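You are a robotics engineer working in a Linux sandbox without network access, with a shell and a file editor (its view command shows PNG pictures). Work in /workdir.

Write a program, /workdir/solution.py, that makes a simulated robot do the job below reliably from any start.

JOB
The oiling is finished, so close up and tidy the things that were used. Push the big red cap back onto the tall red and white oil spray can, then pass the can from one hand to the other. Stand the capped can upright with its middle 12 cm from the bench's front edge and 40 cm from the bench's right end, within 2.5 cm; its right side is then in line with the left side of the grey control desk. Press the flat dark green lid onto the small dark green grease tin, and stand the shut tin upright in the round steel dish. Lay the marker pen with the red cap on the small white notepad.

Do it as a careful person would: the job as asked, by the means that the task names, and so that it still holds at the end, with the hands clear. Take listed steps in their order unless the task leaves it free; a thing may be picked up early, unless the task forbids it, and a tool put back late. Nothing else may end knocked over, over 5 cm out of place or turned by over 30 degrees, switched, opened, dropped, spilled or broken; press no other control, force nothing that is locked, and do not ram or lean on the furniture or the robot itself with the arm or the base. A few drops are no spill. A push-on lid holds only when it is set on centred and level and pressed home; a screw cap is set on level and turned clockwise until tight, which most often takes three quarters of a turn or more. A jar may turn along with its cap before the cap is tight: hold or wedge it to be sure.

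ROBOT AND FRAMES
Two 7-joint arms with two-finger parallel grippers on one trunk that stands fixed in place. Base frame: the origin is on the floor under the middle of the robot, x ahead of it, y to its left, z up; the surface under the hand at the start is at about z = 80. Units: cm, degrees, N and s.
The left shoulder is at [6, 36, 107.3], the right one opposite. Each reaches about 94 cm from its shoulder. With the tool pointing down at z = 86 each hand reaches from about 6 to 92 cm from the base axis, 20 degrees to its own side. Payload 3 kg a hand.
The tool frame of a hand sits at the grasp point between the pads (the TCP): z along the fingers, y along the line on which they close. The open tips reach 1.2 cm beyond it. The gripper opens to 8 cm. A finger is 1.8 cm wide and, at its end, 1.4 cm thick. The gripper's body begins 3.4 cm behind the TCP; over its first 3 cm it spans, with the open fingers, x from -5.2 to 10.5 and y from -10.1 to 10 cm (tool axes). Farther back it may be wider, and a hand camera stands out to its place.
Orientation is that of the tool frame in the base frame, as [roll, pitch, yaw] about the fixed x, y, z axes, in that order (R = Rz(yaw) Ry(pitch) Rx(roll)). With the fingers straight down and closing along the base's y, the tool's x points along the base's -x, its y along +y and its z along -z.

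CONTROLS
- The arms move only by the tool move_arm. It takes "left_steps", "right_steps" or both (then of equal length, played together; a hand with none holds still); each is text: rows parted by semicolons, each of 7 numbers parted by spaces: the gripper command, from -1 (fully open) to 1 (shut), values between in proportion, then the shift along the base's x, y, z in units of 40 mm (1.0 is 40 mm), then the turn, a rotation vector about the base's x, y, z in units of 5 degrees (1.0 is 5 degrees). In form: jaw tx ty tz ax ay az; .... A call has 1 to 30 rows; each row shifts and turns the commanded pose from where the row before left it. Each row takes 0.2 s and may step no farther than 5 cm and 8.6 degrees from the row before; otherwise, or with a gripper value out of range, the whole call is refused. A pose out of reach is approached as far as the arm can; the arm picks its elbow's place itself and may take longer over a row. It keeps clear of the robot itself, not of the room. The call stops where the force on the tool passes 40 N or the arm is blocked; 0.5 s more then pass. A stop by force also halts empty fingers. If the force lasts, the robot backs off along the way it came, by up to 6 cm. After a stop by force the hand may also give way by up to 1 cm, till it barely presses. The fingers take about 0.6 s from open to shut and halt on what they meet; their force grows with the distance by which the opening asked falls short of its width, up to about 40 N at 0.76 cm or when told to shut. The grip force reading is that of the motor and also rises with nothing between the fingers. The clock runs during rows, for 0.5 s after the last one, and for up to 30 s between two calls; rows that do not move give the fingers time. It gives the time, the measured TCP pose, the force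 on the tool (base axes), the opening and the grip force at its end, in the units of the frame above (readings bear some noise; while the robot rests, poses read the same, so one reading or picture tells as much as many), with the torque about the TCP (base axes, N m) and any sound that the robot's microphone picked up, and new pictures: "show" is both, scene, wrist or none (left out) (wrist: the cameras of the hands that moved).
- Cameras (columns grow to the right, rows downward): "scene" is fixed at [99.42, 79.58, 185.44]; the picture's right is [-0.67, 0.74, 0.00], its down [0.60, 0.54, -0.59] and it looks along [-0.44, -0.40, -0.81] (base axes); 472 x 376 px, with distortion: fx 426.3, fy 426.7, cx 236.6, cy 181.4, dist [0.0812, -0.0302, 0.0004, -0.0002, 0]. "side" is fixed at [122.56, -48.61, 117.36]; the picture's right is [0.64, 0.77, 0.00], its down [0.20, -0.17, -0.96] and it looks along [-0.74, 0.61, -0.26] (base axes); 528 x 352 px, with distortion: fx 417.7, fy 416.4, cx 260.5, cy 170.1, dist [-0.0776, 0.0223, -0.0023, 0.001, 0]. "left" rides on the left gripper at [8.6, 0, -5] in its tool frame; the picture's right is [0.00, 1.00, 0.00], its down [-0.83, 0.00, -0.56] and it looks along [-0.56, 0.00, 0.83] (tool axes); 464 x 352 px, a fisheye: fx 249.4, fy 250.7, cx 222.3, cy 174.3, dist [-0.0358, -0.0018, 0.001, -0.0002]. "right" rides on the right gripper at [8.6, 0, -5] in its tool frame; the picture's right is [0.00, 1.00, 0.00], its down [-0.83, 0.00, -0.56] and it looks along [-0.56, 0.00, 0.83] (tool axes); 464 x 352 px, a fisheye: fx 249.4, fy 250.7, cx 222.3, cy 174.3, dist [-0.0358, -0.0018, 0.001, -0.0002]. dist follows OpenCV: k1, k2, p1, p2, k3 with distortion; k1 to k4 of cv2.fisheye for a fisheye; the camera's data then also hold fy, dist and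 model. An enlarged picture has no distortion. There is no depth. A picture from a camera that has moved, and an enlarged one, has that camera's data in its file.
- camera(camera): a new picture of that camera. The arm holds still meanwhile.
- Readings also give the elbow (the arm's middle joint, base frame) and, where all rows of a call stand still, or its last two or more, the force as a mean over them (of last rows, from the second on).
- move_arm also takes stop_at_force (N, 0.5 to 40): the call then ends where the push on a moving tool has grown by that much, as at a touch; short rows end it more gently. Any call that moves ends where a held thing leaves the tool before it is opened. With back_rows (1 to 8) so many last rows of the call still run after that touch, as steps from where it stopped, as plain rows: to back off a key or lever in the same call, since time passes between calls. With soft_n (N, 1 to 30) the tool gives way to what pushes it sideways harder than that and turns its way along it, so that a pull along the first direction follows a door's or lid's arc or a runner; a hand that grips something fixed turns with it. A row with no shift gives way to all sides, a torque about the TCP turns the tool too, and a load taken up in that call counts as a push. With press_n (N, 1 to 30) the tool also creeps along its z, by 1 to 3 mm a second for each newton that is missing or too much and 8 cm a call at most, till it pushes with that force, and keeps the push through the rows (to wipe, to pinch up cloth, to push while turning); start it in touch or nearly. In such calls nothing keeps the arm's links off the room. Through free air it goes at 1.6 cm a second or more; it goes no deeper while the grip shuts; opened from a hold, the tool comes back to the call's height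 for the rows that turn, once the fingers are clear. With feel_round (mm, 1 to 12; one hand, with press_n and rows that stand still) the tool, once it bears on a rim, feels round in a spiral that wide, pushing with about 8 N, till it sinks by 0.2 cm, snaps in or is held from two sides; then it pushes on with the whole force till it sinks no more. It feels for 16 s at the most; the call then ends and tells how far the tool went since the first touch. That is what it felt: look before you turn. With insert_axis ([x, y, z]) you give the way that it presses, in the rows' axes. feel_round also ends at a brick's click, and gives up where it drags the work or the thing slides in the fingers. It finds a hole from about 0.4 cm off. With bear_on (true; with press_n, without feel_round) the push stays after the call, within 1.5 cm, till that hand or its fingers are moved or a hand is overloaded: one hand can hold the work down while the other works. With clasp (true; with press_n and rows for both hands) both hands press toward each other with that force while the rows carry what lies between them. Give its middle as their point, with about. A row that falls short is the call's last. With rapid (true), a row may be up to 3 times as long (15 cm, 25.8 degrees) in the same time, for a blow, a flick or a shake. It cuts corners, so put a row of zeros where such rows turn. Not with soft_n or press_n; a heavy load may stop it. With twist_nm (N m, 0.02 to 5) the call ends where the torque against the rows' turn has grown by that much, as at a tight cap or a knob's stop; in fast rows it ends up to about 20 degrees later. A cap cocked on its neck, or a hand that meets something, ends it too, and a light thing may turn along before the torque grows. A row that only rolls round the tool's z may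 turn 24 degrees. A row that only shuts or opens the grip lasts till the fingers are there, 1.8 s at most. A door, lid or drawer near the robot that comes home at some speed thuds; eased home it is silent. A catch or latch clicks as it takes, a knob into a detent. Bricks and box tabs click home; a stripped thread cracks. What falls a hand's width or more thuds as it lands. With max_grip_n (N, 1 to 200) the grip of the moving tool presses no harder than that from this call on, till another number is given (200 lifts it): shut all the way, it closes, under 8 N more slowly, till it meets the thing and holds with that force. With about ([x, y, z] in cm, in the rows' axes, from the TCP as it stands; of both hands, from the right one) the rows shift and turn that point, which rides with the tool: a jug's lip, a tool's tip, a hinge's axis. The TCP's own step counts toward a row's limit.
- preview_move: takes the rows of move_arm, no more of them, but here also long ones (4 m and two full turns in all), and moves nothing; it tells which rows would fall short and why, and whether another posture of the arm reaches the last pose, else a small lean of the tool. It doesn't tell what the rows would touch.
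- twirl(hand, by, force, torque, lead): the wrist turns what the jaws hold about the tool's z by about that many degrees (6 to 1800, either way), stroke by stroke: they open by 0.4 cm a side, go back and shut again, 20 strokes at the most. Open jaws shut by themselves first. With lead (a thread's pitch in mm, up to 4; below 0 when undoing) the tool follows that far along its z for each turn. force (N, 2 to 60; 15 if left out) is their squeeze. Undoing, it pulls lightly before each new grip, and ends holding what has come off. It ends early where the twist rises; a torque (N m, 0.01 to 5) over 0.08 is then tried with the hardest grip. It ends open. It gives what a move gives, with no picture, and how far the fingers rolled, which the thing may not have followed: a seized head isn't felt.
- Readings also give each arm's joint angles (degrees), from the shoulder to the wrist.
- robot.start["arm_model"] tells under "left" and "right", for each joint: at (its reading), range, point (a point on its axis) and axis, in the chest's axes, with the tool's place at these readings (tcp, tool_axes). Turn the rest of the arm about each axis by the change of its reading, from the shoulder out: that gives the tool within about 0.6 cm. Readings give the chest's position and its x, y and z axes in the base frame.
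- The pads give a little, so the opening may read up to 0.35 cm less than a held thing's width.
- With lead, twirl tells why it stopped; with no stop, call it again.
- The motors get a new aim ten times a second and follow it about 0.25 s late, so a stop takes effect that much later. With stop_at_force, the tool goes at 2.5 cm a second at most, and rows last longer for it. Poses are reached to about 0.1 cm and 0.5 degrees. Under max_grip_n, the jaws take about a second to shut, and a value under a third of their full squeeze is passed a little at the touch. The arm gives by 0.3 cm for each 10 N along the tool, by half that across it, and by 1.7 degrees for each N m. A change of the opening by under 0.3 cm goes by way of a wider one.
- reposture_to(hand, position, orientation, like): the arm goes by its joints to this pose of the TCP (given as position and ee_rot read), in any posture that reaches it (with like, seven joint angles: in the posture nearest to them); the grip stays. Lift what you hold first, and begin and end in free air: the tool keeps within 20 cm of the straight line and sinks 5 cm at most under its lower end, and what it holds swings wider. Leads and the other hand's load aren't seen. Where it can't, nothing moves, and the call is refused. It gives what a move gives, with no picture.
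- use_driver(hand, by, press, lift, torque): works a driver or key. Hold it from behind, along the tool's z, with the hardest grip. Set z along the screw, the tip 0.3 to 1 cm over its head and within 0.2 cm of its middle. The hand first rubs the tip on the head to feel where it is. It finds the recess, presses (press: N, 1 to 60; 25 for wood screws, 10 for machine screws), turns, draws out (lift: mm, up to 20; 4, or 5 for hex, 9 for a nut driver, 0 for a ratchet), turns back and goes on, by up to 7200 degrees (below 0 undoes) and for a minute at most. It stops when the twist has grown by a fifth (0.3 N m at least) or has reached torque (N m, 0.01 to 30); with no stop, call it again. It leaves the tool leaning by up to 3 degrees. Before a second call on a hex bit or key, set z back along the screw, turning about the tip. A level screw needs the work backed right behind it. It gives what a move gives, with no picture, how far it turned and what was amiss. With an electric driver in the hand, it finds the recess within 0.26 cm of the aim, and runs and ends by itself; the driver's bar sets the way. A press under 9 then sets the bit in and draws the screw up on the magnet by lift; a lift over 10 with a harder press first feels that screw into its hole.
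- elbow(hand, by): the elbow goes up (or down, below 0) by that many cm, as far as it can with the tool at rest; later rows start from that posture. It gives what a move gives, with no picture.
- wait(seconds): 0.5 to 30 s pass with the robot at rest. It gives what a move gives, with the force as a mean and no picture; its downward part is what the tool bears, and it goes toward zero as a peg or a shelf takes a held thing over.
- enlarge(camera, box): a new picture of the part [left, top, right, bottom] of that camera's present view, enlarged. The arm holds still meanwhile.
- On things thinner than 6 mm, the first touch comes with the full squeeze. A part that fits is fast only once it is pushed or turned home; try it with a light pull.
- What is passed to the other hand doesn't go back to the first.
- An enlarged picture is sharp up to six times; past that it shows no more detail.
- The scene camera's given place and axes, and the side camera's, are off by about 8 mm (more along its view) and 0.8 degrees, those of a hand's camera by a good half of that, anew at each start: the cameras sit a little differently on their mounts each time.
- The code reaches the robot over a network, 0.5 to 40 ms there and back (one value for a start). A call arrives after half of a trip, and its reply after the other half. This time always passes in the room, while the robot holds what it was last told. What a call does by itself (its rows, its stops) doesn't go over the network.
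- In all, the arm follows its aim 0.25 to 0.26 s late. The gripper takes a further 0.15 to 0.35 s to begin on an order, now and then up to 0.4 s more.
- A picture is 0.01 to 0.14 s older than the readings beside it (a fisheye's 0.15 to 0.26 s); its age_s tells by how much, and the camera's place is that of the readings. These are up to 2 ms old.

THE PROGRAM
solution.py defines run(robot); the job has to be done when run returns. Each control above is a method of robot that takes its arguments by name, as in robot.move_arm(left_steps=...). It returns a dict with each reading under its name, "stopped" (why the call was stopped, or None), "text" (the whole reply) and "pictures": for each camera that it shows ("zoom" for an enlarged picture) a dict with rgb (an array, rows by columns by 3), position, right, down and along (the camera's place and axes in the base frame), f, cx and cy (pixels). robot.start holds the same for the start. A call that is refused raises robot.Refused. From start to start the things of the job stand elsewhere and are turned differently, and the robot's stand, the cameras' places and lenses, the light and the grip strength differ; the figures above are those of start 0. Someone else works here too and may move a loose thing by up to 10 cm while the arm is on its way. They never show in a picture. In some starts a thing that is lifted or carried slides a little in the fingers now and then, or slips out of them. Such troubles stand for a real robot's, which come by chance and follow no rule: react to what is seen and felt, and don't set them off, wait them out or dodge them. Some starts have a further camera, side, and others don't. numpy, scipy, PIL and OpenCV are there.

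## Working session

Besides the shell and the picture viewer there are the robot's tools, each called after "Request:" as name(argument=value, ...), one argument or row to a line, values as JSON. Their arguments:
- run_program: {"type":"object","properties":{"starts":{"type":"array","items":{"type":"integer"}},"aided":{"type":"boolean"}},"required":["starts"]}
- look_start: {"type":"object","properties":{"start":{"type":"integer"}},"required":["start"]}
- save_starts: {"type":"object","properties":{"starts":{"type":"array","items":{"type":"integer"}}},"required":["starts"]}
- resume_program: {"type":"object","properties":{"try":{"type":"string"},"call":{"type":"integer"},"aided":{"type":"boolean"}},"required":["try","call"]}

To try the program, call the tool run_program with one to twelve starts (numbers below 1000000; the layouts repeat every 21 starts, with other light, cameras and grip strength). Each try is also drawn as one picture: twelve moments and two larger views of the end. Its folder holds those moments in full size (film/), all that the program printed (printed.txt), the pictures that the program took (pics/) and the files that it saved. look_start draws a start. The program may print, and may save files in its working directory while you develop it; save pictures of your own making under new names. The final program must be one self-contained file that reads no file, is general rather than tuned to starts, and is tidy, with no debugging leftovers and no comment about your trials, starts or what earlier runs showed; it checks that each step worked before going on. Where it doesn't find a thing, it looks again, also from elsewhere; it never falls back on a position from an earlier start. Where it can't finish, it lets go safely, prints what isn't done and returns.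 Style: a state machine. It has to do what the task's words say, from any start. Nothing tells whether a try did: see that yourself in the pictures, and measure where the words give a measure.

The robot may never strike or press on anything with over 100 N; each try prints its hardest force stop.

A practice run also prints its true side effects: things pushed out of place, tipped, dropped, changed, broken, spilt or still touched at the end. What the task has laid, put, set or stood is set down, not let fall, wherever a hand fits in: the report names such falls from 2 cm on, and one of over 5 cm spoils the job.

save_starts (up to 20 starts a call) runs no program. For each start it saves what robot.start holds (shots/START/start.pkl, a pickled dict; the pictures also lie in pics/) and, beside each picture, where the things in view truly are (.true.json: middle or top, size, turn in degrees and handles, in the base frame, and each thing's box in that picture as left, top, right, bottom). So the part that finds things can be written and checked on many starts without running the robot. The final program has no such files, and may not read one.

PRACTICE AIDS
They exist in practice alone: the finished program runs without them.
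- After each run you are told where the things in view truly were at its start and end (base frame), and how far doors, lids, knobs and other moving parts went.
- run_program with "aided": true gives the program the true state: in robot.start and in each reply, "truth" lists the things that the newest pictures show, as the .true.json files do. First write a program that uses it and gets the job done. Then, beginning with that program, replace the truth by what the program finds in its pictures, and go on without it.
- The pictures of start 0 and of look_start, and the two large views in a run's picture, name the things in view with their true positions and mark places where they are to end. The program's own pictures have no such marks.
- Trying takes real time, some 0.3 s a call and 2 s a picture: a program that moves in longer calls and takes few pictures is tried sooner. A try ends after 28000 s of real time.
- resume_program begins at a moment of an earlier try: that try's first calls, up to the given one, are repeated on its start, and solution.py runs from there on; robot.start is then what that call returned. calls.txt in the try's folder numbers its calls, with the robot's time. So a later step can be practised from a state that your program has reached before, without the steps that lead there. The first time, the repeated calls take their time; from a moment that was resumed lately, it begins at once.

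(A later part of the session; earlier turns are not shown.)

```bash
cd /workdir; cat src/d_plan.py src/e_view.py
```

```text
# ----------------------------------------------------------------- planning

GOOD_RATING = 0.6
FAIR_RATING = 0.2
LEAST_RATING = -1.5
SIDE_GRIP = 7.8                 # how far over its foot the can is taken from the side
CARRY_HEIGHT = 0.6              # a load goes low, so that it does not fall far if it slips
TURN_HEIGHT = 4.0               # how far over the bench a toppled thing is turned
LOOK_DISTANCE = 42.0
PITCHES = np.array([0.0, 8, -8, 16, -16, 26, -26])
BENDS = np.mgrid[-16:17:2.0, -16:17:2.0].reshape(2, -1).T       # to the side, after one and two thirds of a way


@dataclass
class Load:
    """What a hand holds: the thing as it was picked up, and the hand's pose then."""
    name: str
    thing: Thing
    pose: np.ndarray
    width: float

    @property
    def offset(self):
        """How far the thing's middle lies ahead of the TCP; across, the fingers centre it."""
        return (self.thing.xy - self.pose[:2]) @ heading(self.pose[3])[:2]

    def carried(self, pose):
        """The thing, with the hand at that pose."""
        change = pose - self.pose
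        return self.thing.at(pose[:3] + self.offset * heading(pose[3]),
                             yaw=self.thing.yaw + change[3], floor=self.thing.floor + change[2])

    def pose_for(self, target, yaw):
        """The pose of that yaw which puts the thing's middle and foot at the target's."""
        xy = target.xy - self.offset * heading(yaw)[:2]
        return np.array([*xy, self.pose[2] + target.floor - self.thing.floor, yaw, self.pose[4]])

    @property
    def play(self):
        """How far it could slide down in the fingers and still be held."""
        return self.thing.floor + self.thing.height - self.pose[2] + 1.2

    def foot(self):
        """Points round its foot, slid down as far as it can, in the tool frame."""
        return (self.carried(self.pose).footprint() - self.play * UP - self.pose[:3]) @ tool_axes(self.pose)

    def height_over(self, level):
        """The height of the TCP at which it clears that level, even if it slides."""
        return level + self.thing.height + 1.2


@dataclass
class Transfer:
    rating: float
    arm: Arm
    pick: np.ndarray
    opening: float


def opening_for(thing, spare=2.2):
    return min(8.0, 2 * thing.size.radius + spare)


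def rate(room, slack):
    """About the room in cm, less for joints near their stops; an overlap counts double, more than 1 cm for little."""
    rating = np.interp(room, [-50, 0, 1, 3], [-100, 0, 1, 1.5]) - 0.05 * np.clip(14 - slack, 0, None)
    return np.where(slack > 3, rating, -99.0)


def rate_grips(arm, poses, solids, opening):
    """Rates poses by the room there and on the way down."""
    room, slack = arm.survey(np.stack([poses, raised(poses, 5.0)]), solids, opening)
    rating = rate(room.min(0), slack.min(0)) - 0.001 * np.abs(poses[..., 3] + 25 * arm.outward)
    for aim in arm.missed_aims:
        rating -= 0.7 * (np.linalg.norm((poses - aim) * [1, 1, 0, 0.15, 0], axis=-1) < 5)
    return rating


def grips(thing, yaws, pitches, ahead=0.0):
    """Poses [pitch, yaw] that hold the thing, that far ahead of its middle, with the fingertips just off its floor."""
    tips = 1.2 * np.cos(np.radians(pitches)) + 0.9 * np.abs(np.sin(np.radians(pitches)))
    heights = thing.floor + np.maximum(thing.grip, tips + 0.15)
    return np.array([[[*(thing.xy + ahead * heading(yaw)[:2]), z, yaw, pitch] for yaw in yaws]
                     for z, pitch in zip(heights, pitches)])


def place_yaws(arm, target):
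    """Yaws of the hand that put a thing down as target, and what each loses by laying it askew."""
    if not target.lying:
        return arm.yaws, 0.0
    yaws = wrapped(target.yaw, 180) + np.arange(-270.0, 271.0, 15.0)
    return yaws, np.minimum((wrapped(yaws - target.yaw, 180) / 40) ** 2, 1.2)


def plan_transfer(arms, thing, target, solids, place_solids=None, steepest=16):
    """The best hand and grip to take a thing and put it down as target, tilted as before."""
    pitches = PITCHES[np.abs(PITCHES) <= steepest]
    off_centre = 3.5 if thing.lying else 0.5
    ways = [(2.2, 0.0), (1.0, 0.0), (1.0, off_centre), (1.0, -off_centre)]
    put_down, best = {}, None
    for arm in arms:
        yaws, askew = place_yaws(arm, target)
        put_down[arm] = (rate_grips(arm, grips(target, yaws, pitches), place_solids or solids,
                                    opening_for(thing, 1.2)) - askew).max(1)
    for spare, ahead in ways:
        for arm in arms:
            yaws = wrapped(thing.yaw, 180) + np.array([-180.0, 0.0, 180.0]) if thing.lying else arm.yaws
            picks = grips(thing, yaws, pitches, ahead)
            pick_up = rate_grips(arm, picks, solids, opening_for(thing, spare))
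            both = np.array([pick_up.max(1), put_down[arm]])
            rating = (0.8 * both.min(0) + 0.2 * both.max(0) - 0.025 * np.abs(pitches)
                      - 0.25 * (2.2 - spare) - 0.2 * bool(ahead))
            k = int(rating.argmax())
            if best is None or rating[k] > best.rating:
                best = Transfer(rating[k], arm, picks[k, pick_up[k].argmax()], opening_for(thing, spare))
        if best.rating > GOOD_RATING:
            break
    return best


def plan_place(arm, target, solids):
    """The best pose in which the arm puts down what it holds as target."""
    yaws, askew = place_yaws(arm, target)
    poses = np.array([arm.load.pose_for(target, yaw) for yaw in yaws])
    rating = rate_grips(arm, poses, solids, opening_for(target, 1.2)) - askew - 0.001 * np.abs(yaws - arm.pose[3])
    if rating.max() < LEAST_RATING:
        raise Setback(f"the {arm.side} hand does not get to the place for the {arm.load.name}")
    return poses[rating.argmax()]


def plan_side_grip(arm, xy, solids):
    """The rating and pose of the best grip from the side on a can that stands at xy."""
    yaws = np.arange(-130.0, -49.0, 10.0)
    poses = np.array([[[*(xy + back * heading(yaw)[:2]), BENCH + SIDE_GRIP, yaw, 90.0] for yaw in yaws]
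                      for back in (0.5, 7.0)])
    room, slack = arm.survey(poses, solids)
    rating = rate(room.min(0), slack.min(0)) - 0.004 * np.abs(yaws + 90)
    return rating.max(), poses[0, rating.argmax()]


def plan_turn(arms, thing, spots, solids):
    """The best hand and grip to take a toppled thing and turn it over."""
    ahead = thing.size.length / 2 - thing.size.turn_grip if thing.lying else 0.0
    pitches = np.array([0.0, -12, -24] if thing.size.squat else [0.0])
    transfers = []
    for arm in arms:
        yaws = wrapped(thing.yaw) + np.array([-180.0, 180.0]) if thing.lying else arm.yaws
        for picks in grips(thing, yaws, pitches, ahead):
            pick_up = rate_grips(arm, picks, solids, opening_for(thing))
            put_down, _, _ = plan_turned_place(arm, thing, picks[0, 4], spots, solids)
            transfers.append(Transfer(min(pick_up.max(), put_down), arm, picks[pick_up.argmax()], opening_for(thing)))
    return max(transfers, key=lambda transfer: transfer.rating)


def plan_turned_place(arm, thing, pitch, spots, solids):
    """The rating, and the poses before and after the turn, for the best spot to set down a thing taken at that pitch.

    A squat thing needs less than a quarter turn: let go, it settles by itself.
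    """
    turn = 90 if not thing.size.squat else 65 if thing.lying else 80
    height = BENCH + (thing.size.turn_grip if thing.lying else thing.size.radius)
    after = np.array([[*spot.xy, height, arm.outward * yaw, pitch + turn] for spot in spots for yaw in (70, 90, 110)])
    before = raised(after, TURN_HEIGHT) * [1, 1, 1, 0, 0] + [0, 0, 0, arm.outward * 40, pitch]
    back = np.pad(-7 * tool_axes(after)[:, :, 2], ((0, 0), (0, 2)))
    room, slack = arm.survey(np.stack([before, (before + raised(after, TURN_HEIGHT)) / 2, after, after + back]), solids)
    rating = rate(room.min(0), slack.min(0)) - 0.01 * np.linalg.norm(after[:, :2] - thing.xy, axis=1)
    return rating.max(), before[rating.argmax()], after[rating.argmax()]


def plan_look(arm, point, solids):
    """A pose whose camera looks down at the point, as steeply as it can; None if there is none."""
    poses = np.array([[0, 0, 0, yaw, pitch] for yaw in range(-60, 61, 15) for pitch in (26, 18, 10, 0, -10)], float)
    poses[:, :3] = point - tool_axes(poses) @ (CAMERA_PLACE + LOOK_DISTANCE * CAMERA_LOOK)
    room, slack = arm.survey(poses, solids)
    rating = np.where((room > 3) & (slack > 6), poses[:, 4] - 0.2 * np.abs(poses[:, 3]), -np.inf)
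    return poses[rating.argmax()] if np.isfinite(rating.max()) else None


def bent_paths(start, goal, bends):
    """For each pair of bends, 25 points from the start to the goal; every eighth is a corner."""
    share = np.linspace(0, 3, 25)
    swerve = np.array([np.interp(share, range(4), [0, *bend, 0]) for bend in bends])
    paths = np.tile(np.linspace(start, goal, 25), (len(bends), 1, 1))
    paths[..., :2] += swerve[..., None] * unit(goal[:2] - start[:2])[::-1] * [-1, 1]
    return paths


def path_risks(paths, thing, solids, bench):
    """For each path, its length weighted by how ill the thing would fare if it fell there."""
    middles = (paths[:, 1:, :2] + paths[:, :-1, :2]) / 2
    feet = np.pad(middles, ((0, 0), (0, 0), (0, 1)), constant_values=BENCH)
    on_things = np.max([ramp(replace(solid, hollow=False).distance(feet) - thing.size.radius, 1.5, 0.8)
                        * min(1.0, (solid.top - BENCH) * max(thing.height, 4) / 20) for solid in solids], 0)
    off_work_area = ramp(np.abs(bench.to_bench(middles)[0] - 16), 10.5, 12.5)
    return ((0.1 + on_things + 5 * off_work_area) * np.linalg.norm(np.diff(paths[..., :2], axis=1), axis=2)).sum(1)


def plan_route(arm, goal, solids, bench):
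    """The corners of a way to the goal that clears everything.

    An empty hand goes up, across and down.  A load goes round other things, and rises only where it has to.
    """
    start, load, bends = arm.pose, arm.load, np.zeros((1, 2))
    near = np.linalg.norm((goal - start)[:2]) < 3 and np.abs((goal - start)[3:]).max() < 10
    if load:
        heights = load.height_over(BENCH + CARRY_HEIGHT) + np.r_[0:7:1.0, 7:28:1.5]
    else:
        heights = (max(start[2], goal[2]) if near else BENCH + 21) + np.r_[0:27:2.0]
    if load and not near:
        safest = path_risks(bent_paths(start, goal, BENDS), load.thing, solids, bench).argsort()[:4]
        bends = np.vstack([bends, BENDS[safest], np.outer([4, -4, 8, -8, 13, -13], [1, 1])])
    paths = bent_paths(start, goal, bends)
    poses = np.repeat(paths[:, None], len(heights), 1)
    poses[..., 2] = heights[:, None]

    def survey(poses):
        return arm.survey(poses, solids, max(arm.opening, arm.width), load)

    room, slack = survey(poses)
    ends, _ = survey(np.array([poses[0, 0, 0], at_height(goal, max(heights[0], goal[2]))]))
    wanted = np.minimum(2.2, np.linspace(*ends.clip(0.6), 25) + np.hanning(25) * 6)
    shortfall = np.maximum.accumulate(np.maximum(wanted - room, 0)[:, ::-1], 1)[:, ::-1] ** 2
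    levels = (shortfall + (0.03 if load else 0.005) * heights[:, None]).argmin(1)
    needed = heights[levels]
    if not load:
        return [at_height(pose, max(pose[2], needed.max())) for pose in (start, goal)] + [goal]

    needed[:, [0, -1]] = np.maximum(needed[:, [0, -1]], [start[2], goal[2]])
    stairs = np.minimum(np.maximum.accumulate(needed, 1)[:, 1:], np.maximum.accumulate(needed[:, ::-1], 1)[:, :0:-1])
    exposure = ((stairs - heights[0] + 1) * np.linalg.norm(np.diff(paths[..., :2], axis=1), axis=2)).sum(1)
    strained = np.take_along_axis(slack, levels[:, None], 1).min((1, 2)) < 3
    best = (np.take_along_axis(shortfall, levels[:, None], 1).max((1, 2)) + 0.003 * exposure
            + 0.02 * path_risks(paths, load.thing, solids, bench) + 10 * (strained & bends.any(1))).argmin()

    corners, before = [], start[2]
    for k, height in enumerate(stairs[best]):
        if abs(height - before) > 0.05 or (k in (8, 16) and bends[best].any()):
            corners += [at_height(paths[best, k], before), at_height(paths[best, k], height)]
        before = height
    return [*corners, at_height(goal, before), goal]


# ----------------------------------------------------------------- pictures

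WIDE_BOX = [75, 25, 375, 325]
FINGER_BOX = [90, 200, 355, 351]
CLOSE_BOX = [120, 130, 330, 340]


def climb(score, start, steps, rounds=5):
    """Searches round the start on ever finer grids; returns the best point and its score."""
    best = np.array(start, float)
    grid = np.stack(np.meshgrid(*[np.arange(-2, 3)] * len(best)), -1).reshape(-1, len(best)) * steps
    for _ in range(rounds):
        scores = score(best + grid)
        best, grid = best + grid[scores.argmax()], grid / 2
    return best, float(scores.max())


def sample(image, pixels, border=cv2.BORDER_REPLICATE):
    """The image's values at pixels of any shape."""
    flat = pixels.reshape(-1, 2).astype(np.float32)
    rows = np.pad(flat, ((0, -len(flat) % 1024), (0, 0))).reshape(-1, 1024, 2)
    values = cv2.remap(image, rows, None, cv2.INTER_LINEAR, borderMode=border).reshape(-1, *image.shape[2:])
    return values[:len(flat)].reshape(pixels.shape[:-1] + image.shape[2:])


def blurred(image, sigma):
    return cv2.GaussianBlur(image, (0, 0), sigma)


def slopes(image):
    return cv2.Sobel(image, -1, 1, 0) / 8, cv2.Sobel(image, -1, 0, 1) / 8


class View:
    """An enlarged picture of a hand's camera."""

    def __init__(self, picture, arm):
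        self.arm, self.tcp, self.tool, self.width = arm, arm.position, arm.axes, arm.width
        self.given_place = np.array(picture["position"], float)
        self.axes = np.column_stack([picture["right"], picture["down"], picture["along"]])
        self.f, self.centre = picture["f"], np.array([picture["cx"], picture["cy"]])
        self.rgb = picture["rgb"].astype(np.float32)
        self.shade = np.log(self.rgb + 30)
        self.open = np.ones(self.rgb.shape[:2], np.float32)
        self.colours, self.edges = {}, {}

    @property
    def eye(self):
        return self.given_place + self.tool @ self.arm.camera_shift

    def project(self, points):
        seen = (points - self.eye) @ self.axes
        return seen[..., :2] / np.maximum(seen[..., 2:], 0.1) * self.f + self.centre

    def trace(self, points, tangents):
        """Pixels of points on lines, the lines' normals there, and the tangents' lengths in pixels."""
        pixels = self.project(points)
        along = (self.project(points + 0.01 * tangents) - pixels) * 100
        return pixels, unit(along[..., ::-1] * [1, -1]), np.linalg.norm(along, axis=-1)

    def hide(self, points):
        """Leaves the part of the picture that the points span out of all searches."""
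        hull = cv2.convexHull(np.clip(self.project(points), -2000, 2000).astype(np.int32))
        cv2.fillConvexPoly(self.open, hull, 0.0)

    def hide_fingers(self):
        for side in (-1, 1):
            corners = [[x, side * (self.width / 2 + y), z] for x in (-1.0, 1.0)
                       for y, z in ((-0.1, 1.45), (1.6, 1.45), (-0.1, -3.4), (4.5, -3.4))]
            self.hide(self.tcp + corners @ self.tool.T)

    def overlooks(self, xy):
        """Whether it looks down on that place steeply enough to tell what is there."""
        return np.linalg.norm(xy - self.eye[:2], axis=-1) < 2 * (self.eye[2] - BENCH)

    def shows(self, pixels):
        return sample(self.open, pixels, cv2.BORDER_CONSTANT)

    def step(self, points, tangents, image):
        """How much the image rises across the lines, to their left as the picture shows them."""
        pixels, normals, _ = self.trace(points, tangents)
        return sample(image, pixels + normals) - sample(image, pixels - normals), pixels

    def edge(self, pixels, normals, sigma):
        """Squared contrast across the normals and along them, at that blur."""
        if sigma not in self.edges:
            dx, dy = slopes(blurred(self.shade, 0.9))
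            self.edges[sigma] = blurred(np.dstack([(dx * dx).mean(2), (dx * dy).mean(2), (dy * dy).mean(2)]), sigma)
        xx, xy, yy = np.moveaxis(sample(self.edges[sigma], pixels), -1, 0)
        nx, ny = normals[..., 0], normals[..., 1]
        across = np.maximum(xx * nx * nx + 2 * xy * nx * ny + yy * ny * ny, 0)
        return across, xx + yy - across

    def read_colours(self, bench, things):
        """Maps how red, green and so on each pixel is, with the bare bench top as the grey."""
        xy = bench.to_base(*np.mgrid[1:WORK_DEPTH - 2, 1:WORK_LENGTH]).reshape(-1, 2)
        points = np.column_stack([xy, np.full(len(xy), BENCH)])
        for thing in things:
            points = points[replace(thing.solid(), hollow=False).distance(points) > 1.5]
        pixels = self.project(points)
        pixels = pixels[self.shows(pixels) > 0.99]
        grey = np.percentile(sample(self.rgb, pixels) if len(pixels) > 15 else self.rgb.reshape(-1, 3), 55, axis=0)
        r, g, b = np.moveaxis(blurred(self.rgb, 1.0) / grey, -1, 0)
        light = (r + g + b) / 3
        red, green, yellow = ((r - g) / (light + 0.1), (g - (r + b) / 2) / (light + 0.1),
                              (np.minimum(r, g) - b) / (light + 0.1))
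        grey = ramp(np.abs(red), 0.25, 0.12) * ramp(np.abs(yellow), 0.14, 0.08)
        greenish = ramp(green, 0.45, 0.3) * ramp(red, 0.1, 0.03)
        reddish = ramp(red, 0.12, 0.35) * ramp(yellow, 0.3, 0.15)
        self.colours = {
            "red": reddish,
            "bright red": reddish * ramp(r, 0.6, 0.8),
            "deep red": reddish * ramp(r, 0.85, 0.65),
            "red band": cv2.dilate(reddish, np.ones((5, 5))),
            "green": greenish * ramp(green, 0.02, 0.055) * ramp(light, 0.95, 0.8),
            "dark": greenish * ramp(green, -0.02, 0.03) * ramp(light, 0.7, 0.5),
            "cream": ramp(yellow, 0.05, 0.12) * ramp(yellow, 0.6, 0.45) * ramp(light, 0.25, 0.5),
            "white": grey * (0.6 * ramp(light, 0.55, 0.8) + 0.4 * ramp(light, 0.98, 1.12)),
            "pale": grey * ramp(light, 0.35, 0.55),
        }


def find_camera_shift(view):
    """By how much the camera sits off its given place, from where it sees the dark finger pads."""
    gap = view.width / 2
    corners = np.array([[0.88, gap, 1.34], [0.88, gap + 0.9, 1.34], [0.88, gap + 0.9, -0.58],
                        [0.88, gap + 0.82, -0.58], [-0.88, gap + 0.82, -0.58], [-0.88, gap, -0.58], [-0.88, gap, 0.2]])
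    lines = [(np.linspace(corners[k], corners[k + 1], 10)[2:-2], corners[k + 1] - corners[k]) for k in (0, 1, 3, 4, 5)]
    points = np.vstack([line * [1, side, 1] for line, _ in lines for side in (1, -1)])
    tangents = np.repeat([way * [side, 1, side] for _, way in lines for side in (1, -1)], 6, axis=0)
    points = view.eye + (points - CAMERA_PLACE) @ view.tool.T
    grey = view.shade.mean(2)

    def score(shifts, image):
        rise, _ = view.step(points - (shifts @ view.tool.T)[:, None], tangents @ view.tool.T, image)
        return rise.mean(1)

    coarse, fine = blurred(grey, 4.0), blurred(grey, 1.2)
    ticks = np.arange(-1.6, 1.61, 0.1)
    shifts = np.stack(np.meshgrid(ticks, ticks, ticks), -1).reshape(-1, 3)
    return climb(lambda shifts: score(shifts, fine), shifts[score(shifts, coarse).argmax()], 0.05)
```

```bash
cd /workdir; cat src/f_find.py src/g_place.py
```

```text
# ----------------------------------------------------- finding the things

@dataclass(frozen=True)
class Looks:
    """How a round thing looks; places are measured along its axis, from its foot."""
    rings: tuple                # place, radius, the way that end faces (0: seen from all sides)
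    sides: tuple = ()           # from, to, radius
    side_colours: tuple = ()    # place, colour
    face_colours: tuple = ()    # place, radius, the way it faces, colour


CAN_SIDE = ((0.7, "red band"), (7.0, "pale"), (11.0, "pale"))
LOOKS = {
    "can": Looks(((0.0, 3.1, -1), (12.88, 3.17, 1), (14.45, 1.22, 1)), ((0.3, 13.0, 3.17),), CAN_SIDE,
                 ((13.8, 2.5, 1, "pale"),)),
    "capped can": Looks(((0.0, 3.1, -1), (17.4, 3.1, 1)), ((0.3, 17.0, 3.2),),
                        CAN_SIDE + ((14.0, "red"), (16.5, "red")), ((17.6, 2.6, 1, "red"),)),
    "cap": Looks(((0.0, 3.18, -1), (4.45, 3.1, 1)), ((0.2, 4.0, 3.16),), ((0.8, "red"), (3.5, "red")),
                 ((4.55, 1.0, 1, "red"), (4.55, 2.6, 1, "bright red"), (0.0, 2.6, -1, "deep red"))),
    "tin": Looks(((0.0, 2.24, -1), (5.0, 2.19, 1)), ((0.2, 5.0, 2.19),), ((0.8, "dark"), (4.2, "dark")),
                 ((5.0, 0.6, 1, "cream"), (4.8, 1.3, 1, "cream"))),
    "shut tin": Looks(((0.0, 2.24, -1), (5.25, 2.29, 1)), ((0.2, 4.3, 2.19),), ((0.8, "dark"), (4.0, "dark")),
                      ((5.25, 1.9, 1, "green"),)),
    "lid": Looks(((0.0, 2.32, -1), (0.85, 2.31, 1)), (), (), ((0.9, 1.9, 1, "green"),)),
    "pen": Looks(((0.0, 0.8, -1), (13.5, 0.8, 1)), ((0.0, 8.5, 0.8), (8.7, 13.3, 0.9)),
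                 ((0.4, "red"), (2.0, "white"), (7.0, "white"), (9.5, "red"), (11.0, "red"), (12.5, "red"))),
    "dish": Looks(((3.6, 7.4, 0), (2.1, 6.05, 0))),
}


def round_frame(thing, spots, eye):
    """Foot, axis, and two ways across the axis (toward the eye and aside), for spots [x, y, yaw]."""
    foot = np.column_stack([spots[:, :2], np.full(len(spots), thing.floor)])
    axis = np.tile(UP, (len(spots), 1))
    if thing.upturned:
        foot, axis = foot + thing.size.length * UP, -axis
    if thing.lying:
        turn = np.radians(spots[:, 2])
        axis = np.column_stack([np.cos(turn), np.sin(turn), 0 * turn])
        foot = foot + thing.size.radius * UP - thing.size.length / 2 * axis
    height = ((eye - foot) * axis).sum(1, keepdims=True)
    toward = eye - foot - height * axis
    reach = np.linalg.norm(toward, axis=1, keepdims=True) + 1e-9
    return (foot[:, None], axis[:, None], (toward / reach)[:, None], np.cross(axis, toward / reach)[:, None],
            height, reach)


def pad_points(thing, spots, u, v):
    turn = np.radians(spots[:, 2:3])
    c, s = np.cos(turn), np.sin(turn)
    u, v = u * thing.size.length / 2, v * thing.size.radius
    return np.dstack([spots[:, :1] + c * u - s * v, spots[:, 1:2] + s * u + c * v,
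                      0 * c * u + thing.floor + PAD_THICKNESS])


def outline(thing, spots, eye):
    """Points on the edges that the eye would see of the thing at each spot, with tangents and weights."""
    if thing.kind == "pad":
        long, short = np.linspace(-0.9, 0.9, 12), np.linspace(-0.85, 0.85, 8)
        u, v = np.r_[long, long, np.repeat([-1, 1], 8)], np.r_[np.repeat([-1, 1], 12), short, short]
        points = pad_points(thing, spots, u, v)
        tangents = pad_points(thing, spots, u + (abs(v) == 1) / 6, v + (abs(u) == 1) / 4) - points
        return points, tangents, np.ones(points.shape[:2])
    foot, axis, toward, aside, height, reach = round_frame(thing, spots, eye)
    looks, parts = LOOKS[thing.kind], []
    turn = np.linspace(0, 2 * np.pi, 28, endpoint=False)[:, None]
    out, round_ = np.cos(turn) * toward + np.sin(turn) * aside, np.cos(turn) * aside - np.sin(turn) * toward
    for place, radius, facing in looks.rings:
        face_seen, side_seen = facing * (height - place) > 0, np.cos(turn.T) * reach > radius
        weight = np.where(face_seen & side_seen, 0.3, face_seen | side_seen | (facing == 0))
        parts.append((foot + place * axis + radius * out, radius * turn[1] * round_, weight))
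    for start, end, radius in looks.sides:
        cos = np.minimum(radius / reach, 1)[..., None]
        places = np.linspace(start, end, 15)[1::2, None]
        for way in (-1, 1):
            points = foot + places * axis + radius * (cos * toward + way * np.sqrt(1 - cos ** 2) * aside)
            parts.append((points, 0 * points + axis * (end - start) / 7, np.tile(reach > 1.2 * radius, 7)))
    return tuple(np.hstack(part) for part in zip(*parts))


def patches(thing, spots, eye):
    """Points on the thing at each spot, by colour, each weighted by how squarely the eye sees it."""
    if thing.kind == "pad":
        u, v = np.mgrid[-0.9:0.91:0.3, -0.85:0.86:0.425].reshape(2, -1)
        return [("white", pad_points(thing, spots, u, v), np.ones((len(spots), len(u))))]
    foot, axis, toward, aside, _, _ = round_frame(thing, spots, eye)
    looks, found = LOOKS[thing.kind], []

    def outward(turns):
        return np.cos(turns)[:, None] * toward + np.sin(turns)[:, None] * aside

    for place, colour in looks.side_colours:
        normals = outward(np.radians([-40, -20, 0, 20, 40]))
        found.append((colour, foot + place * axis + 0.95 * thing.size.radius * normals, normals))
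    for place, radius, facing, colour in looks.face_colours:
        colour = "red" if thing.lying and "red" in colour else colour       # only light from above tells the shades
        found.append((colour, foot + place * axis + radius * outward(np.arange(8) * np.pi / 4), facing * axis))
    return [(colour, points, (unit(eye - points) * normals).sum(-1).clip(0)) for colour, points, normals in found]


def colour_match(view, thing, spots):
    """For each spot, how well the worst and the average of the thing's colours agree with the picture."""
    sums, weights = {}, {}
    for colour, points, weight in patches(thing, spots, view.eye):
        if weight.any():
            pixels = view.project(points)
            weight = weight * view.shows(pixels)
            sums[colour] = sums.get(colour, 0) + (sample(view.colours[colour], pixels) * weight).sum(1)
            weights[colour] = weights.get(colour, 0) + weight.sum(1)
    if not sums:
        return np.ones(len(spots))
    shares = np.array([(sums[colour] + 0.3) / (weights[colour] + 0.5) for colour in sums])
    return np.sqrt(shares.min(0) * shares.mean(0))


def edge_match(view, thing, spots, sigma):
    """For each spot: the share of the outline that lies on edges, their contrast, and the share in view."""
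    points, tangents, weight = outline(thing, spots, view.eye)
    pixels, normals, length = view.trace(points, tangents)
    whole = (weight * length).sum(1) + 1e-6
    weight = weight * length * view.shows(pixels)
    seen = weight.sum(1) + 1e-6
    across, along = view.edge(pixels, normals, sigma)
    support = ((across - along) / (across + along + 1.2e-4) * weight).sum(1) / seen
    return support, (np.maximum(across - along, 0) ** 0.3 * weight).sum(1) / seen, seen / whole


def search_spots(view, thing, bench):
    """Spots all over the part of the work area that the view shows."""
    step = 0.8 if thing.lying else np.clip(7 * (view.eye[2] - thing.floor - thing.height) / view.f, 0.4, 0.8)
    xy = bench.to_base(*np.mgrid[-2:WORK_DEPTH + 1:step, 0:WORK_LENGTH:step]).reshape(-1, 2)
    pixels = view.project(np.column_stack([xy, np.full(len(xy), thing.floor + thing.height / 2)]))
    xy = xy[((pixels > -20) & (pixels < np.add(view.open.shape[::-1], 20))).all(1) & view.overlooks(xy)]
    yaws = np.arange(0, 180 if thing.kind == "pad" else 360, 12.0) if thing.lying else [0.0]
    return np.column_stack([np.repeat(xy, len(yaws), 0), np.tile(yaws, len(xy))])


def refine(view, thing):
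    """Fits the outline to the picture, starting from where the thing is; returns it and a certainty."""
    free = 3 if thing.lying else 2
    spot = [thing.x, thing.y, thing.yaw][:free]
    for sigma, step, rounds in ((2.5, 0.3, 2), (0.8, 0.1, 3)):
        spot, _ = climb(lambda spots: edge_match(view, thing, spots, sigma)[1], spot,
                        np.array([step, step, 12 * step])[:free], rounds)
    support, _, seen = edge_match(view, thing, spot[None], 0.8)
    certainty = max(support[0], 0) * colour_match(view, thing, spot[None])[0] * ramp(seen[0], 0.1, 0.8)
    return thing.at(spot, yaw=float(spot[2]) if thing.lying else 0.0), float(certainty)


def is_gone(view, thing):
    """Whether the view shows the thing's place, but no such thing there."""
    _, _, seen = edge_match(view, thing, np.array([[thing.x, thing.y, thing.yaw]]), 0.8)
    return view.overlooks(thing.xy) and seen[0] > 0.7 and refine(view, thing)[1] < 0.2


def sightings(view, thing, bench):
    """The best few fits of such a thing in the view, each with its certainty."""
    spots = search_spots(view, thing, bench)
    if not len(spots):
        return []
    colour = colour_match(view, thing, spots)
    keep = np.argsort(-colour)[:1500 if thing.lying else 5000]
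    keep = keep[colour[keep] > 0.3]
    if not len(keep):
        return []
    spots = spots[keep]
    support, _, seen = edge_match(view, thing, spots, 2.5)
    score, found = colour[keep] * (support + 0.3) * ramp(seen, 0.2, 0.6), []
    least = max(0.6 * score.max(), 0.15)
    while len(found) < 3 and score.max() > least:
        spot = spots[score.argmax()]
        found.append(refine(view, thing.at(spot, yaw=spot[2])))
        score[np.linalg.norm(spots[:, :2] - spot[:2], axis=1) < 2] = 0
    return found


def on_floor(view, thing, floor):
    """The thing fitted anew, along the same line of sight but resting at another height."""
    drop = view.eye[2] - thing.height / 2
    xy = view.eye[:2] + (thing.xy - view.eye[:2]) * (drop - floor) / (drop - thing.floor)
    return refine(view, thing.at(xy, floor=floor))[0]


def find_lid_offset(view, lid, tin):
    """The shift that brings the held lid right over the tin, or None if the picture does not tell.

    The tin's brown inside shows as a crescent between its rim and the lid's lower edge.
    """
    brown = blurred(view.shade[..., 0] - view.shade[..., 1], 1.5)
    toward = math.degrees(math.atan2(view.eye[1] - lid.y, view.eye[0] - lid.x))
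    outward = np.array([heading(toward + turn) for turn in range(-60, 61, 3)])

    def fit(thing, height, radius, sign):
        def score(spots):
            centres = np.column_stack([spots, np.full(len(spots), height)])
            return sign * view.step(centres[:, None] + radius * outward, np.cross(UP, outward), brown)[0].mean(1)

        spots = thing.xy + np.mgrid[-0.6:0.61:0.04, -0.6:0.61:0.04].reshape(2, -1).T
        return climb(score, spots[score(spots).argmax()], 0.02, 3)

    edge, edge_contrast = fit(lid, lid.floor, 2.33, -1)
    rim, rim_contrast = fit(tin, tin.floor + tin.height, 2.2, 1)
    return rim - edge if edge_contrast > 0.018 and rim_contrast > 0.025 else None


def find_bench(view):
    """The bench's front right corner, as the two edges where its top ends against darker things."""
    run = np.arange(1.0, 27.0, 1.4)
    grey = blurred(view.shade.mean(2), 1.5)

    def score(corners):
        turn = np.radians(corners[:, 2:])
        inward = np.dstack([np.cos(turn), np.sin(turn), 0 * turn])
        leftward = np.cross(UP, inward)
        corner = np.pad(corners[:, None, :2], ((0, 0), (0, 0), (0, 1)), constant_values=BENCH)
        rises = [np.tanh(view.step(corner + run[:, None] * way, sign * way, grey)[0] / 0.1).mean(1)
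                 for way, sign in ((leftward, -1), (inward, 1))]
        return np.minimum(*rises) + 0.3 * np.maximum(*rises)

    corners = np.mgrid[34:66:0.5, -64:-24:0.5, -6:7:2.0].reshape(3, -1).T
    corner, quality = climb(score, corners[score(corners).argmax()], [0.2, 0.2, 0.6])
    return Bench(*corner) if quality > 0.7 else None


# ------------------------------------------------- looking and handling

NAMES = ("dish", "pad", "cap", "can", "tin", "pen", "lid")      # one that is found may cover those after it
BASE_OF = {"cap": "can", "lid": "tin", "tin": "dish", "pen": "pad"}
SEAT_OF = {"cap": 13.05, "lid": 4.35, "tin": DISH_FLOOR, "pen": PAD_THICKNESS}      # over the base's foot
NOWHERE = (math.inf, math.inf)
LOOK_ROUNDS = (((14, 14), (14, 38), (18, 58), (18, 82)),        # depth and length on the bench
               ((10, 26), (22, 48), (10, 70), (16, 98)),
               ((22, 6), (22, 28), (8, 48), (24, 68), (24, 90)))


class Workplace:
    """The two arms and what is known of the bench, with the ways to look at things and to handle them."""

    def __init__(self, robot):
        self.robot = robot
        self.left, self.right = self.arms = Arm(robot, "left"), Arm(robot, "right")
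        self.bench = None
        self.loose = list(NAMES)
        self.things = {}
        self.set_at = dict.fromkeys(NAMES, NOWHERE)
        self.missed_at = dict.fromkeys(NAMES, NOWHERE)

    def held(self):
        return [arm.load.name for arm in self.arms if arm.load]

    def solids(self, *without):
        things = [thing.solid() for name, thing in self.things.items() if name not in (*without, *self.held())]
        return things + self.bench.equipment()

    def floor_under(self, thing):
        dish, pad = self.things.get("dish"), self.things.get("pad")
        if thing.kind in ("dish", "pad") or thing.perched:
            return thing.floor
        if dish and thing.gap(dish.xy) < 0.75 * dish.size.radius:
            return BENCH + DISH_FLOOR
        if pad and pad.solid().distance(np.array([thing.x, thing.y, BENCH])) < 0:
            return BENCH + PAD_THICKNESS
        return BENCH

    def is_out_of_sight(self, name):
        """Whether the thing is in a hand, or under its cap or lid that has fallen onto it."""
        covered = [BASE_OF[top] for top, thing in self.things.items() if thing.perched and top not in self.held()]
        return name in self.held() + covered

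    # ---- looking

    def picture(self, arm, box):
        arm.rest(1)
        return View(self.robot.enlarge(camera=arm.side, box=box)["pictures"]["zoom"], arm)

    def look(self, arm):
        view = self.picture(arm, WIDE_BOX)
        view.hide_fingers()
        if arm.load:
            view.hide(arm.load.carried(arm.pose).hull(0.25))
        view.read_colours(self.bench, self.things.values())
        return view

    def measure_bench(self):
        """Finds the bench's corner, and where the hands' cameras really sit."""
        for x, y, z in ((59, -38, 114), (54, -46, 118), (62, -30, 122)):
            self.right.move(np.array([x, y, z, 0.0, 20.0]))
            view = self.picture(self.right, WIDE_BOX)
            self.bench = find_bench(view)
            if self.bench:
                break
        else:
            raise Setback("the bench's corner is not to be seen")
        for arm, lengths in ((self.right, (20, 8, 32)), (self.left, (94, 104, 84))):
            best = 0.0
            for length in lengths:
                self.travel(arm, np.r_[self.bench.to_base(4, length), BENCH + 22, 0, 40])
                shift, contrast = find_camera_shift(self.picture(arm, FINGER_BOX))
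                if contrast > best:
                    arm.camera_shift, best = shift, contrast
                if contrast > 0.25:
                    break
        self.bench = find_bench(view) or self.bench

    def look_round(self):
        """Finds all things anew, from above."""
        missing = self.loose
        for spots in LOOK_ROUNDS:
            views = []
            for depth, length in spots:
                point = np.r_[self.bench.to_base(depth, length), BENCH]
                arm = self.left if point[1] > 2 else self.right
                pose = plan_look(arm, point, self.solids())
                if pose is not None:
                    arm.opening = 8.0
                    self.travel(arm, pose)
                    views.append(self.look(arm))
            missing = self.recognise(views, missing, self.find_fallen)
            if not missing:
                return
        raise Setback("not to be seen: " + ", ".join(missing))

    def look_again(self, arm, name):
        """Finds the thing anew from where the hand is; tells about how far it has moved.

        If it is not found, a look from above has to tell first whether it is still there.
        """
        before = self.things[name]
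        if self.recognise([self.look(arm)], [name], self.find) and before.gap(self.missed_at[name]) > 1.0:
            self.missed_at[name] = before.xy
            raise Setback(f"the {name} is not seen where it was")
        thing = self.things[name]
        return thing.gap(before.xy) + abs(math.radians(thing.turn_from(before))) * thing.size.length / 4

    def recognise(self, views, sought, find):
        """Takes from the views the places of the things sought, and of others that have plainly moved.

        Returns the names of those sought in vain.
        """
        missing = []
        for name in self.loose:
            if self.is_out_of_sight(name):
                continue
            known = self.things.get(name)
            if name in sought or (known and any(is_gone(view, known) for view in views)):
                unplaced = Thing(name, 0.0, 0.0, lying=name in ("pen", "pad"))
                thing, certainty = find(views, known) if known else self.find(views, unplaced)
                if certainty > (0.2 if known and thing.is_like(known) else 0.33 if name == "can" else 0.45):
                    self.things[name] = thing.pointing_as(known) if known else thing
                elif name in sought:
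                    missing.append(name)
            if name in self.things and name not in ("dish", "pad", *missing):
                for view in views:
                    view.hide(self.things[name].hull(0.1))
        return missing

    def find(self, views, expected):
        """The thing as the view that shows it best has it, and how certain that is."""
        fits = [(*refine(view, expected), view) for view in views]
        if not expected.perched:
            fits += [(*fit, view) for view in views for fit in sightings(view, expected, self.bench)]
        thing, certainty, view = max(fits, key=lambda fit: fit[1], default=(expected, 0.0, None))
        floor = self.floor_under(thing)
        return on_floor(view, thing, floor) if view and floor != thing.floor else thing, certainty

    def find_fallen(self, views, expected):
        """The same, but it may have fallen onto its base, or fallen over."""
        kind, upright = expected.kind, replace(expected, lying=False, upturned=False, floor=BENCH)
        if kind in ("cap", "lid") and BASE_OF[kind] in self.things:
            base = self.things[BASE_OF[kind]]
            perched = self.find(views, upright.at(base.xy, floor=base.floor + SEAT_OF[kind]))
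            if perched[1] > 0.5:
                return perched
        best = self.find(views, upright if expected.perched or expected.toppled else expected)
        if best[1] > 0.8 or kind in ("dish", "pad", "pen", "lid"):
            return best
        forms = [replace(upright, lying=True)] + [replace(upright, upturned=True)] * (kind == "cap")
        toppled = max((self.find(views, form) for form in forms), key=lambda fit: fit[1])
        return toppled if toppled[1] > max(best[1] + 0.1, 0.62) else best

    # ---- handling

    def travel(self, arm, goal):
        other = self.left if arm is self.right else self.right
        if not other.load:
            self.park(other)
        *way, last = plan_route(arm, goal, self.solids(), self.bench)
        if last[2] < min(way[-1][2] - 1, BENCH + 20):
            arm.move(*way)
            arm.descend(last)
        else:
            arm.move(*way, last)

    def park(self, arm):
        if np.linalg.norm(arm.position - arm.home[:3]) > 3:
            arm.opening = 8.0
            arm.move(*plan_route(arm, arm.home, self.solids(), self.bench))

    def pick(self, name, plan):
        """Goes down to the thing, looking at it on the way, and grips it; returns the arm that holds it."""
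        for _ in range(5):
            transfer, planned = plan(), self.things[name]
            if transfer.rating < LEAST_RATING:
                raise Setback(f"no hand gets at the {name}")
            arm, over = transfer.arm, max(planned.height - planned.grip, 0.0) + 2.2
            hold = Load(name, planned, transfer.pick, 0.0)

            def grip():
                thing = self.things[name]
                return hold.pose_for(thing, hold.pose[3] + thing.turn_from(planned))

            arm.opening = transfer.opening
            self.travel(arm, raised(grip(), over + 3.5))
            if self.look_again(arm, name) < 1.2:
                arm.descend(raised(grip(), over))
                if self.look_again(arm, name) < 0.5:
                    break
        else:
            raise Setback(f"the {name} does not keep still")
        pose = grip()
        arm.settle(raised(pose, over), 0.15)
        if arm.feel(-over * UP, 5.0, pace=0.35):
            if arm.position[2] > pose[2] + min(0.8, planned.height / 2):
                arm.missed_aims.append(pose)
                raise Setback(f"the hand met something on its way to the {name}")
            pose = at_height(pose, arm.position[2] + 0.2)
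        arm.settle(pose, 0.15)
        self.close(arm, name, self.things[name])
        return arm

    def close(self, arm, name, thing):
        arm.set_opening(0.0)
        if abs(arm.width - 2 * thing.size.radius) > 0.5:
            raise Setback(f"the fingers missed the {name}")
        arm.load = Load(name, thing, arm.pose, arm.width)
        arm.snapped = False
        self.set_at[name] = NOWHERE

    def let_go(self, arm, opening):
        arm.load = None
        arm.set_opening(opening)

    def lower(self, arm, floor):
        """Lowers what the arm holds till it rests, at about that height, and lets go of it."""
        load = arm.load
        if not arm.feel((floor - 1.0 - load.carried(arm.pose).floor) * UP, 3.0, pace=0.25):
            raise Setback(f"the {load.name} met nothing to rest on")
        thing = load.carried(arm.pose)
        if thing.floor > floor + load.play + 0.5:
            raise Setback(f"the {load.name} met something on its way down")
        self.let_go(arm, opening_for(thing, 1.2 if thing.size.radius < 3 else 2.2))
        self.things[load.name] = replace(thing, floor=floor)
        self.set_at[load.name] = thing.xy

    def rise(self, arm, name):
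        """Takes the open hand up and off the thing, and looks whether it stays as it was left."""
        thing = self.things[name]
        arm.move(at_height(arm.pose, thing.floor + thing.height + 5.5), pace=2.0)
        self.look_again(arm, name)

    def set_down(self, arm, floor):
        name = arm.load.name
        self.lower(arm, floor)
        self.rise(arm, name)

    def put(self, arm, target):
        """Carries what the arm holds to a free place and sets it down there."""
        place = plan_place(arm, target, self.solids())
        self.travel(arm, at_height(place, arm.load.height_over(target.floor + CARRY_HEIGHT)))
        self.set_down(arm, target.floor)
```

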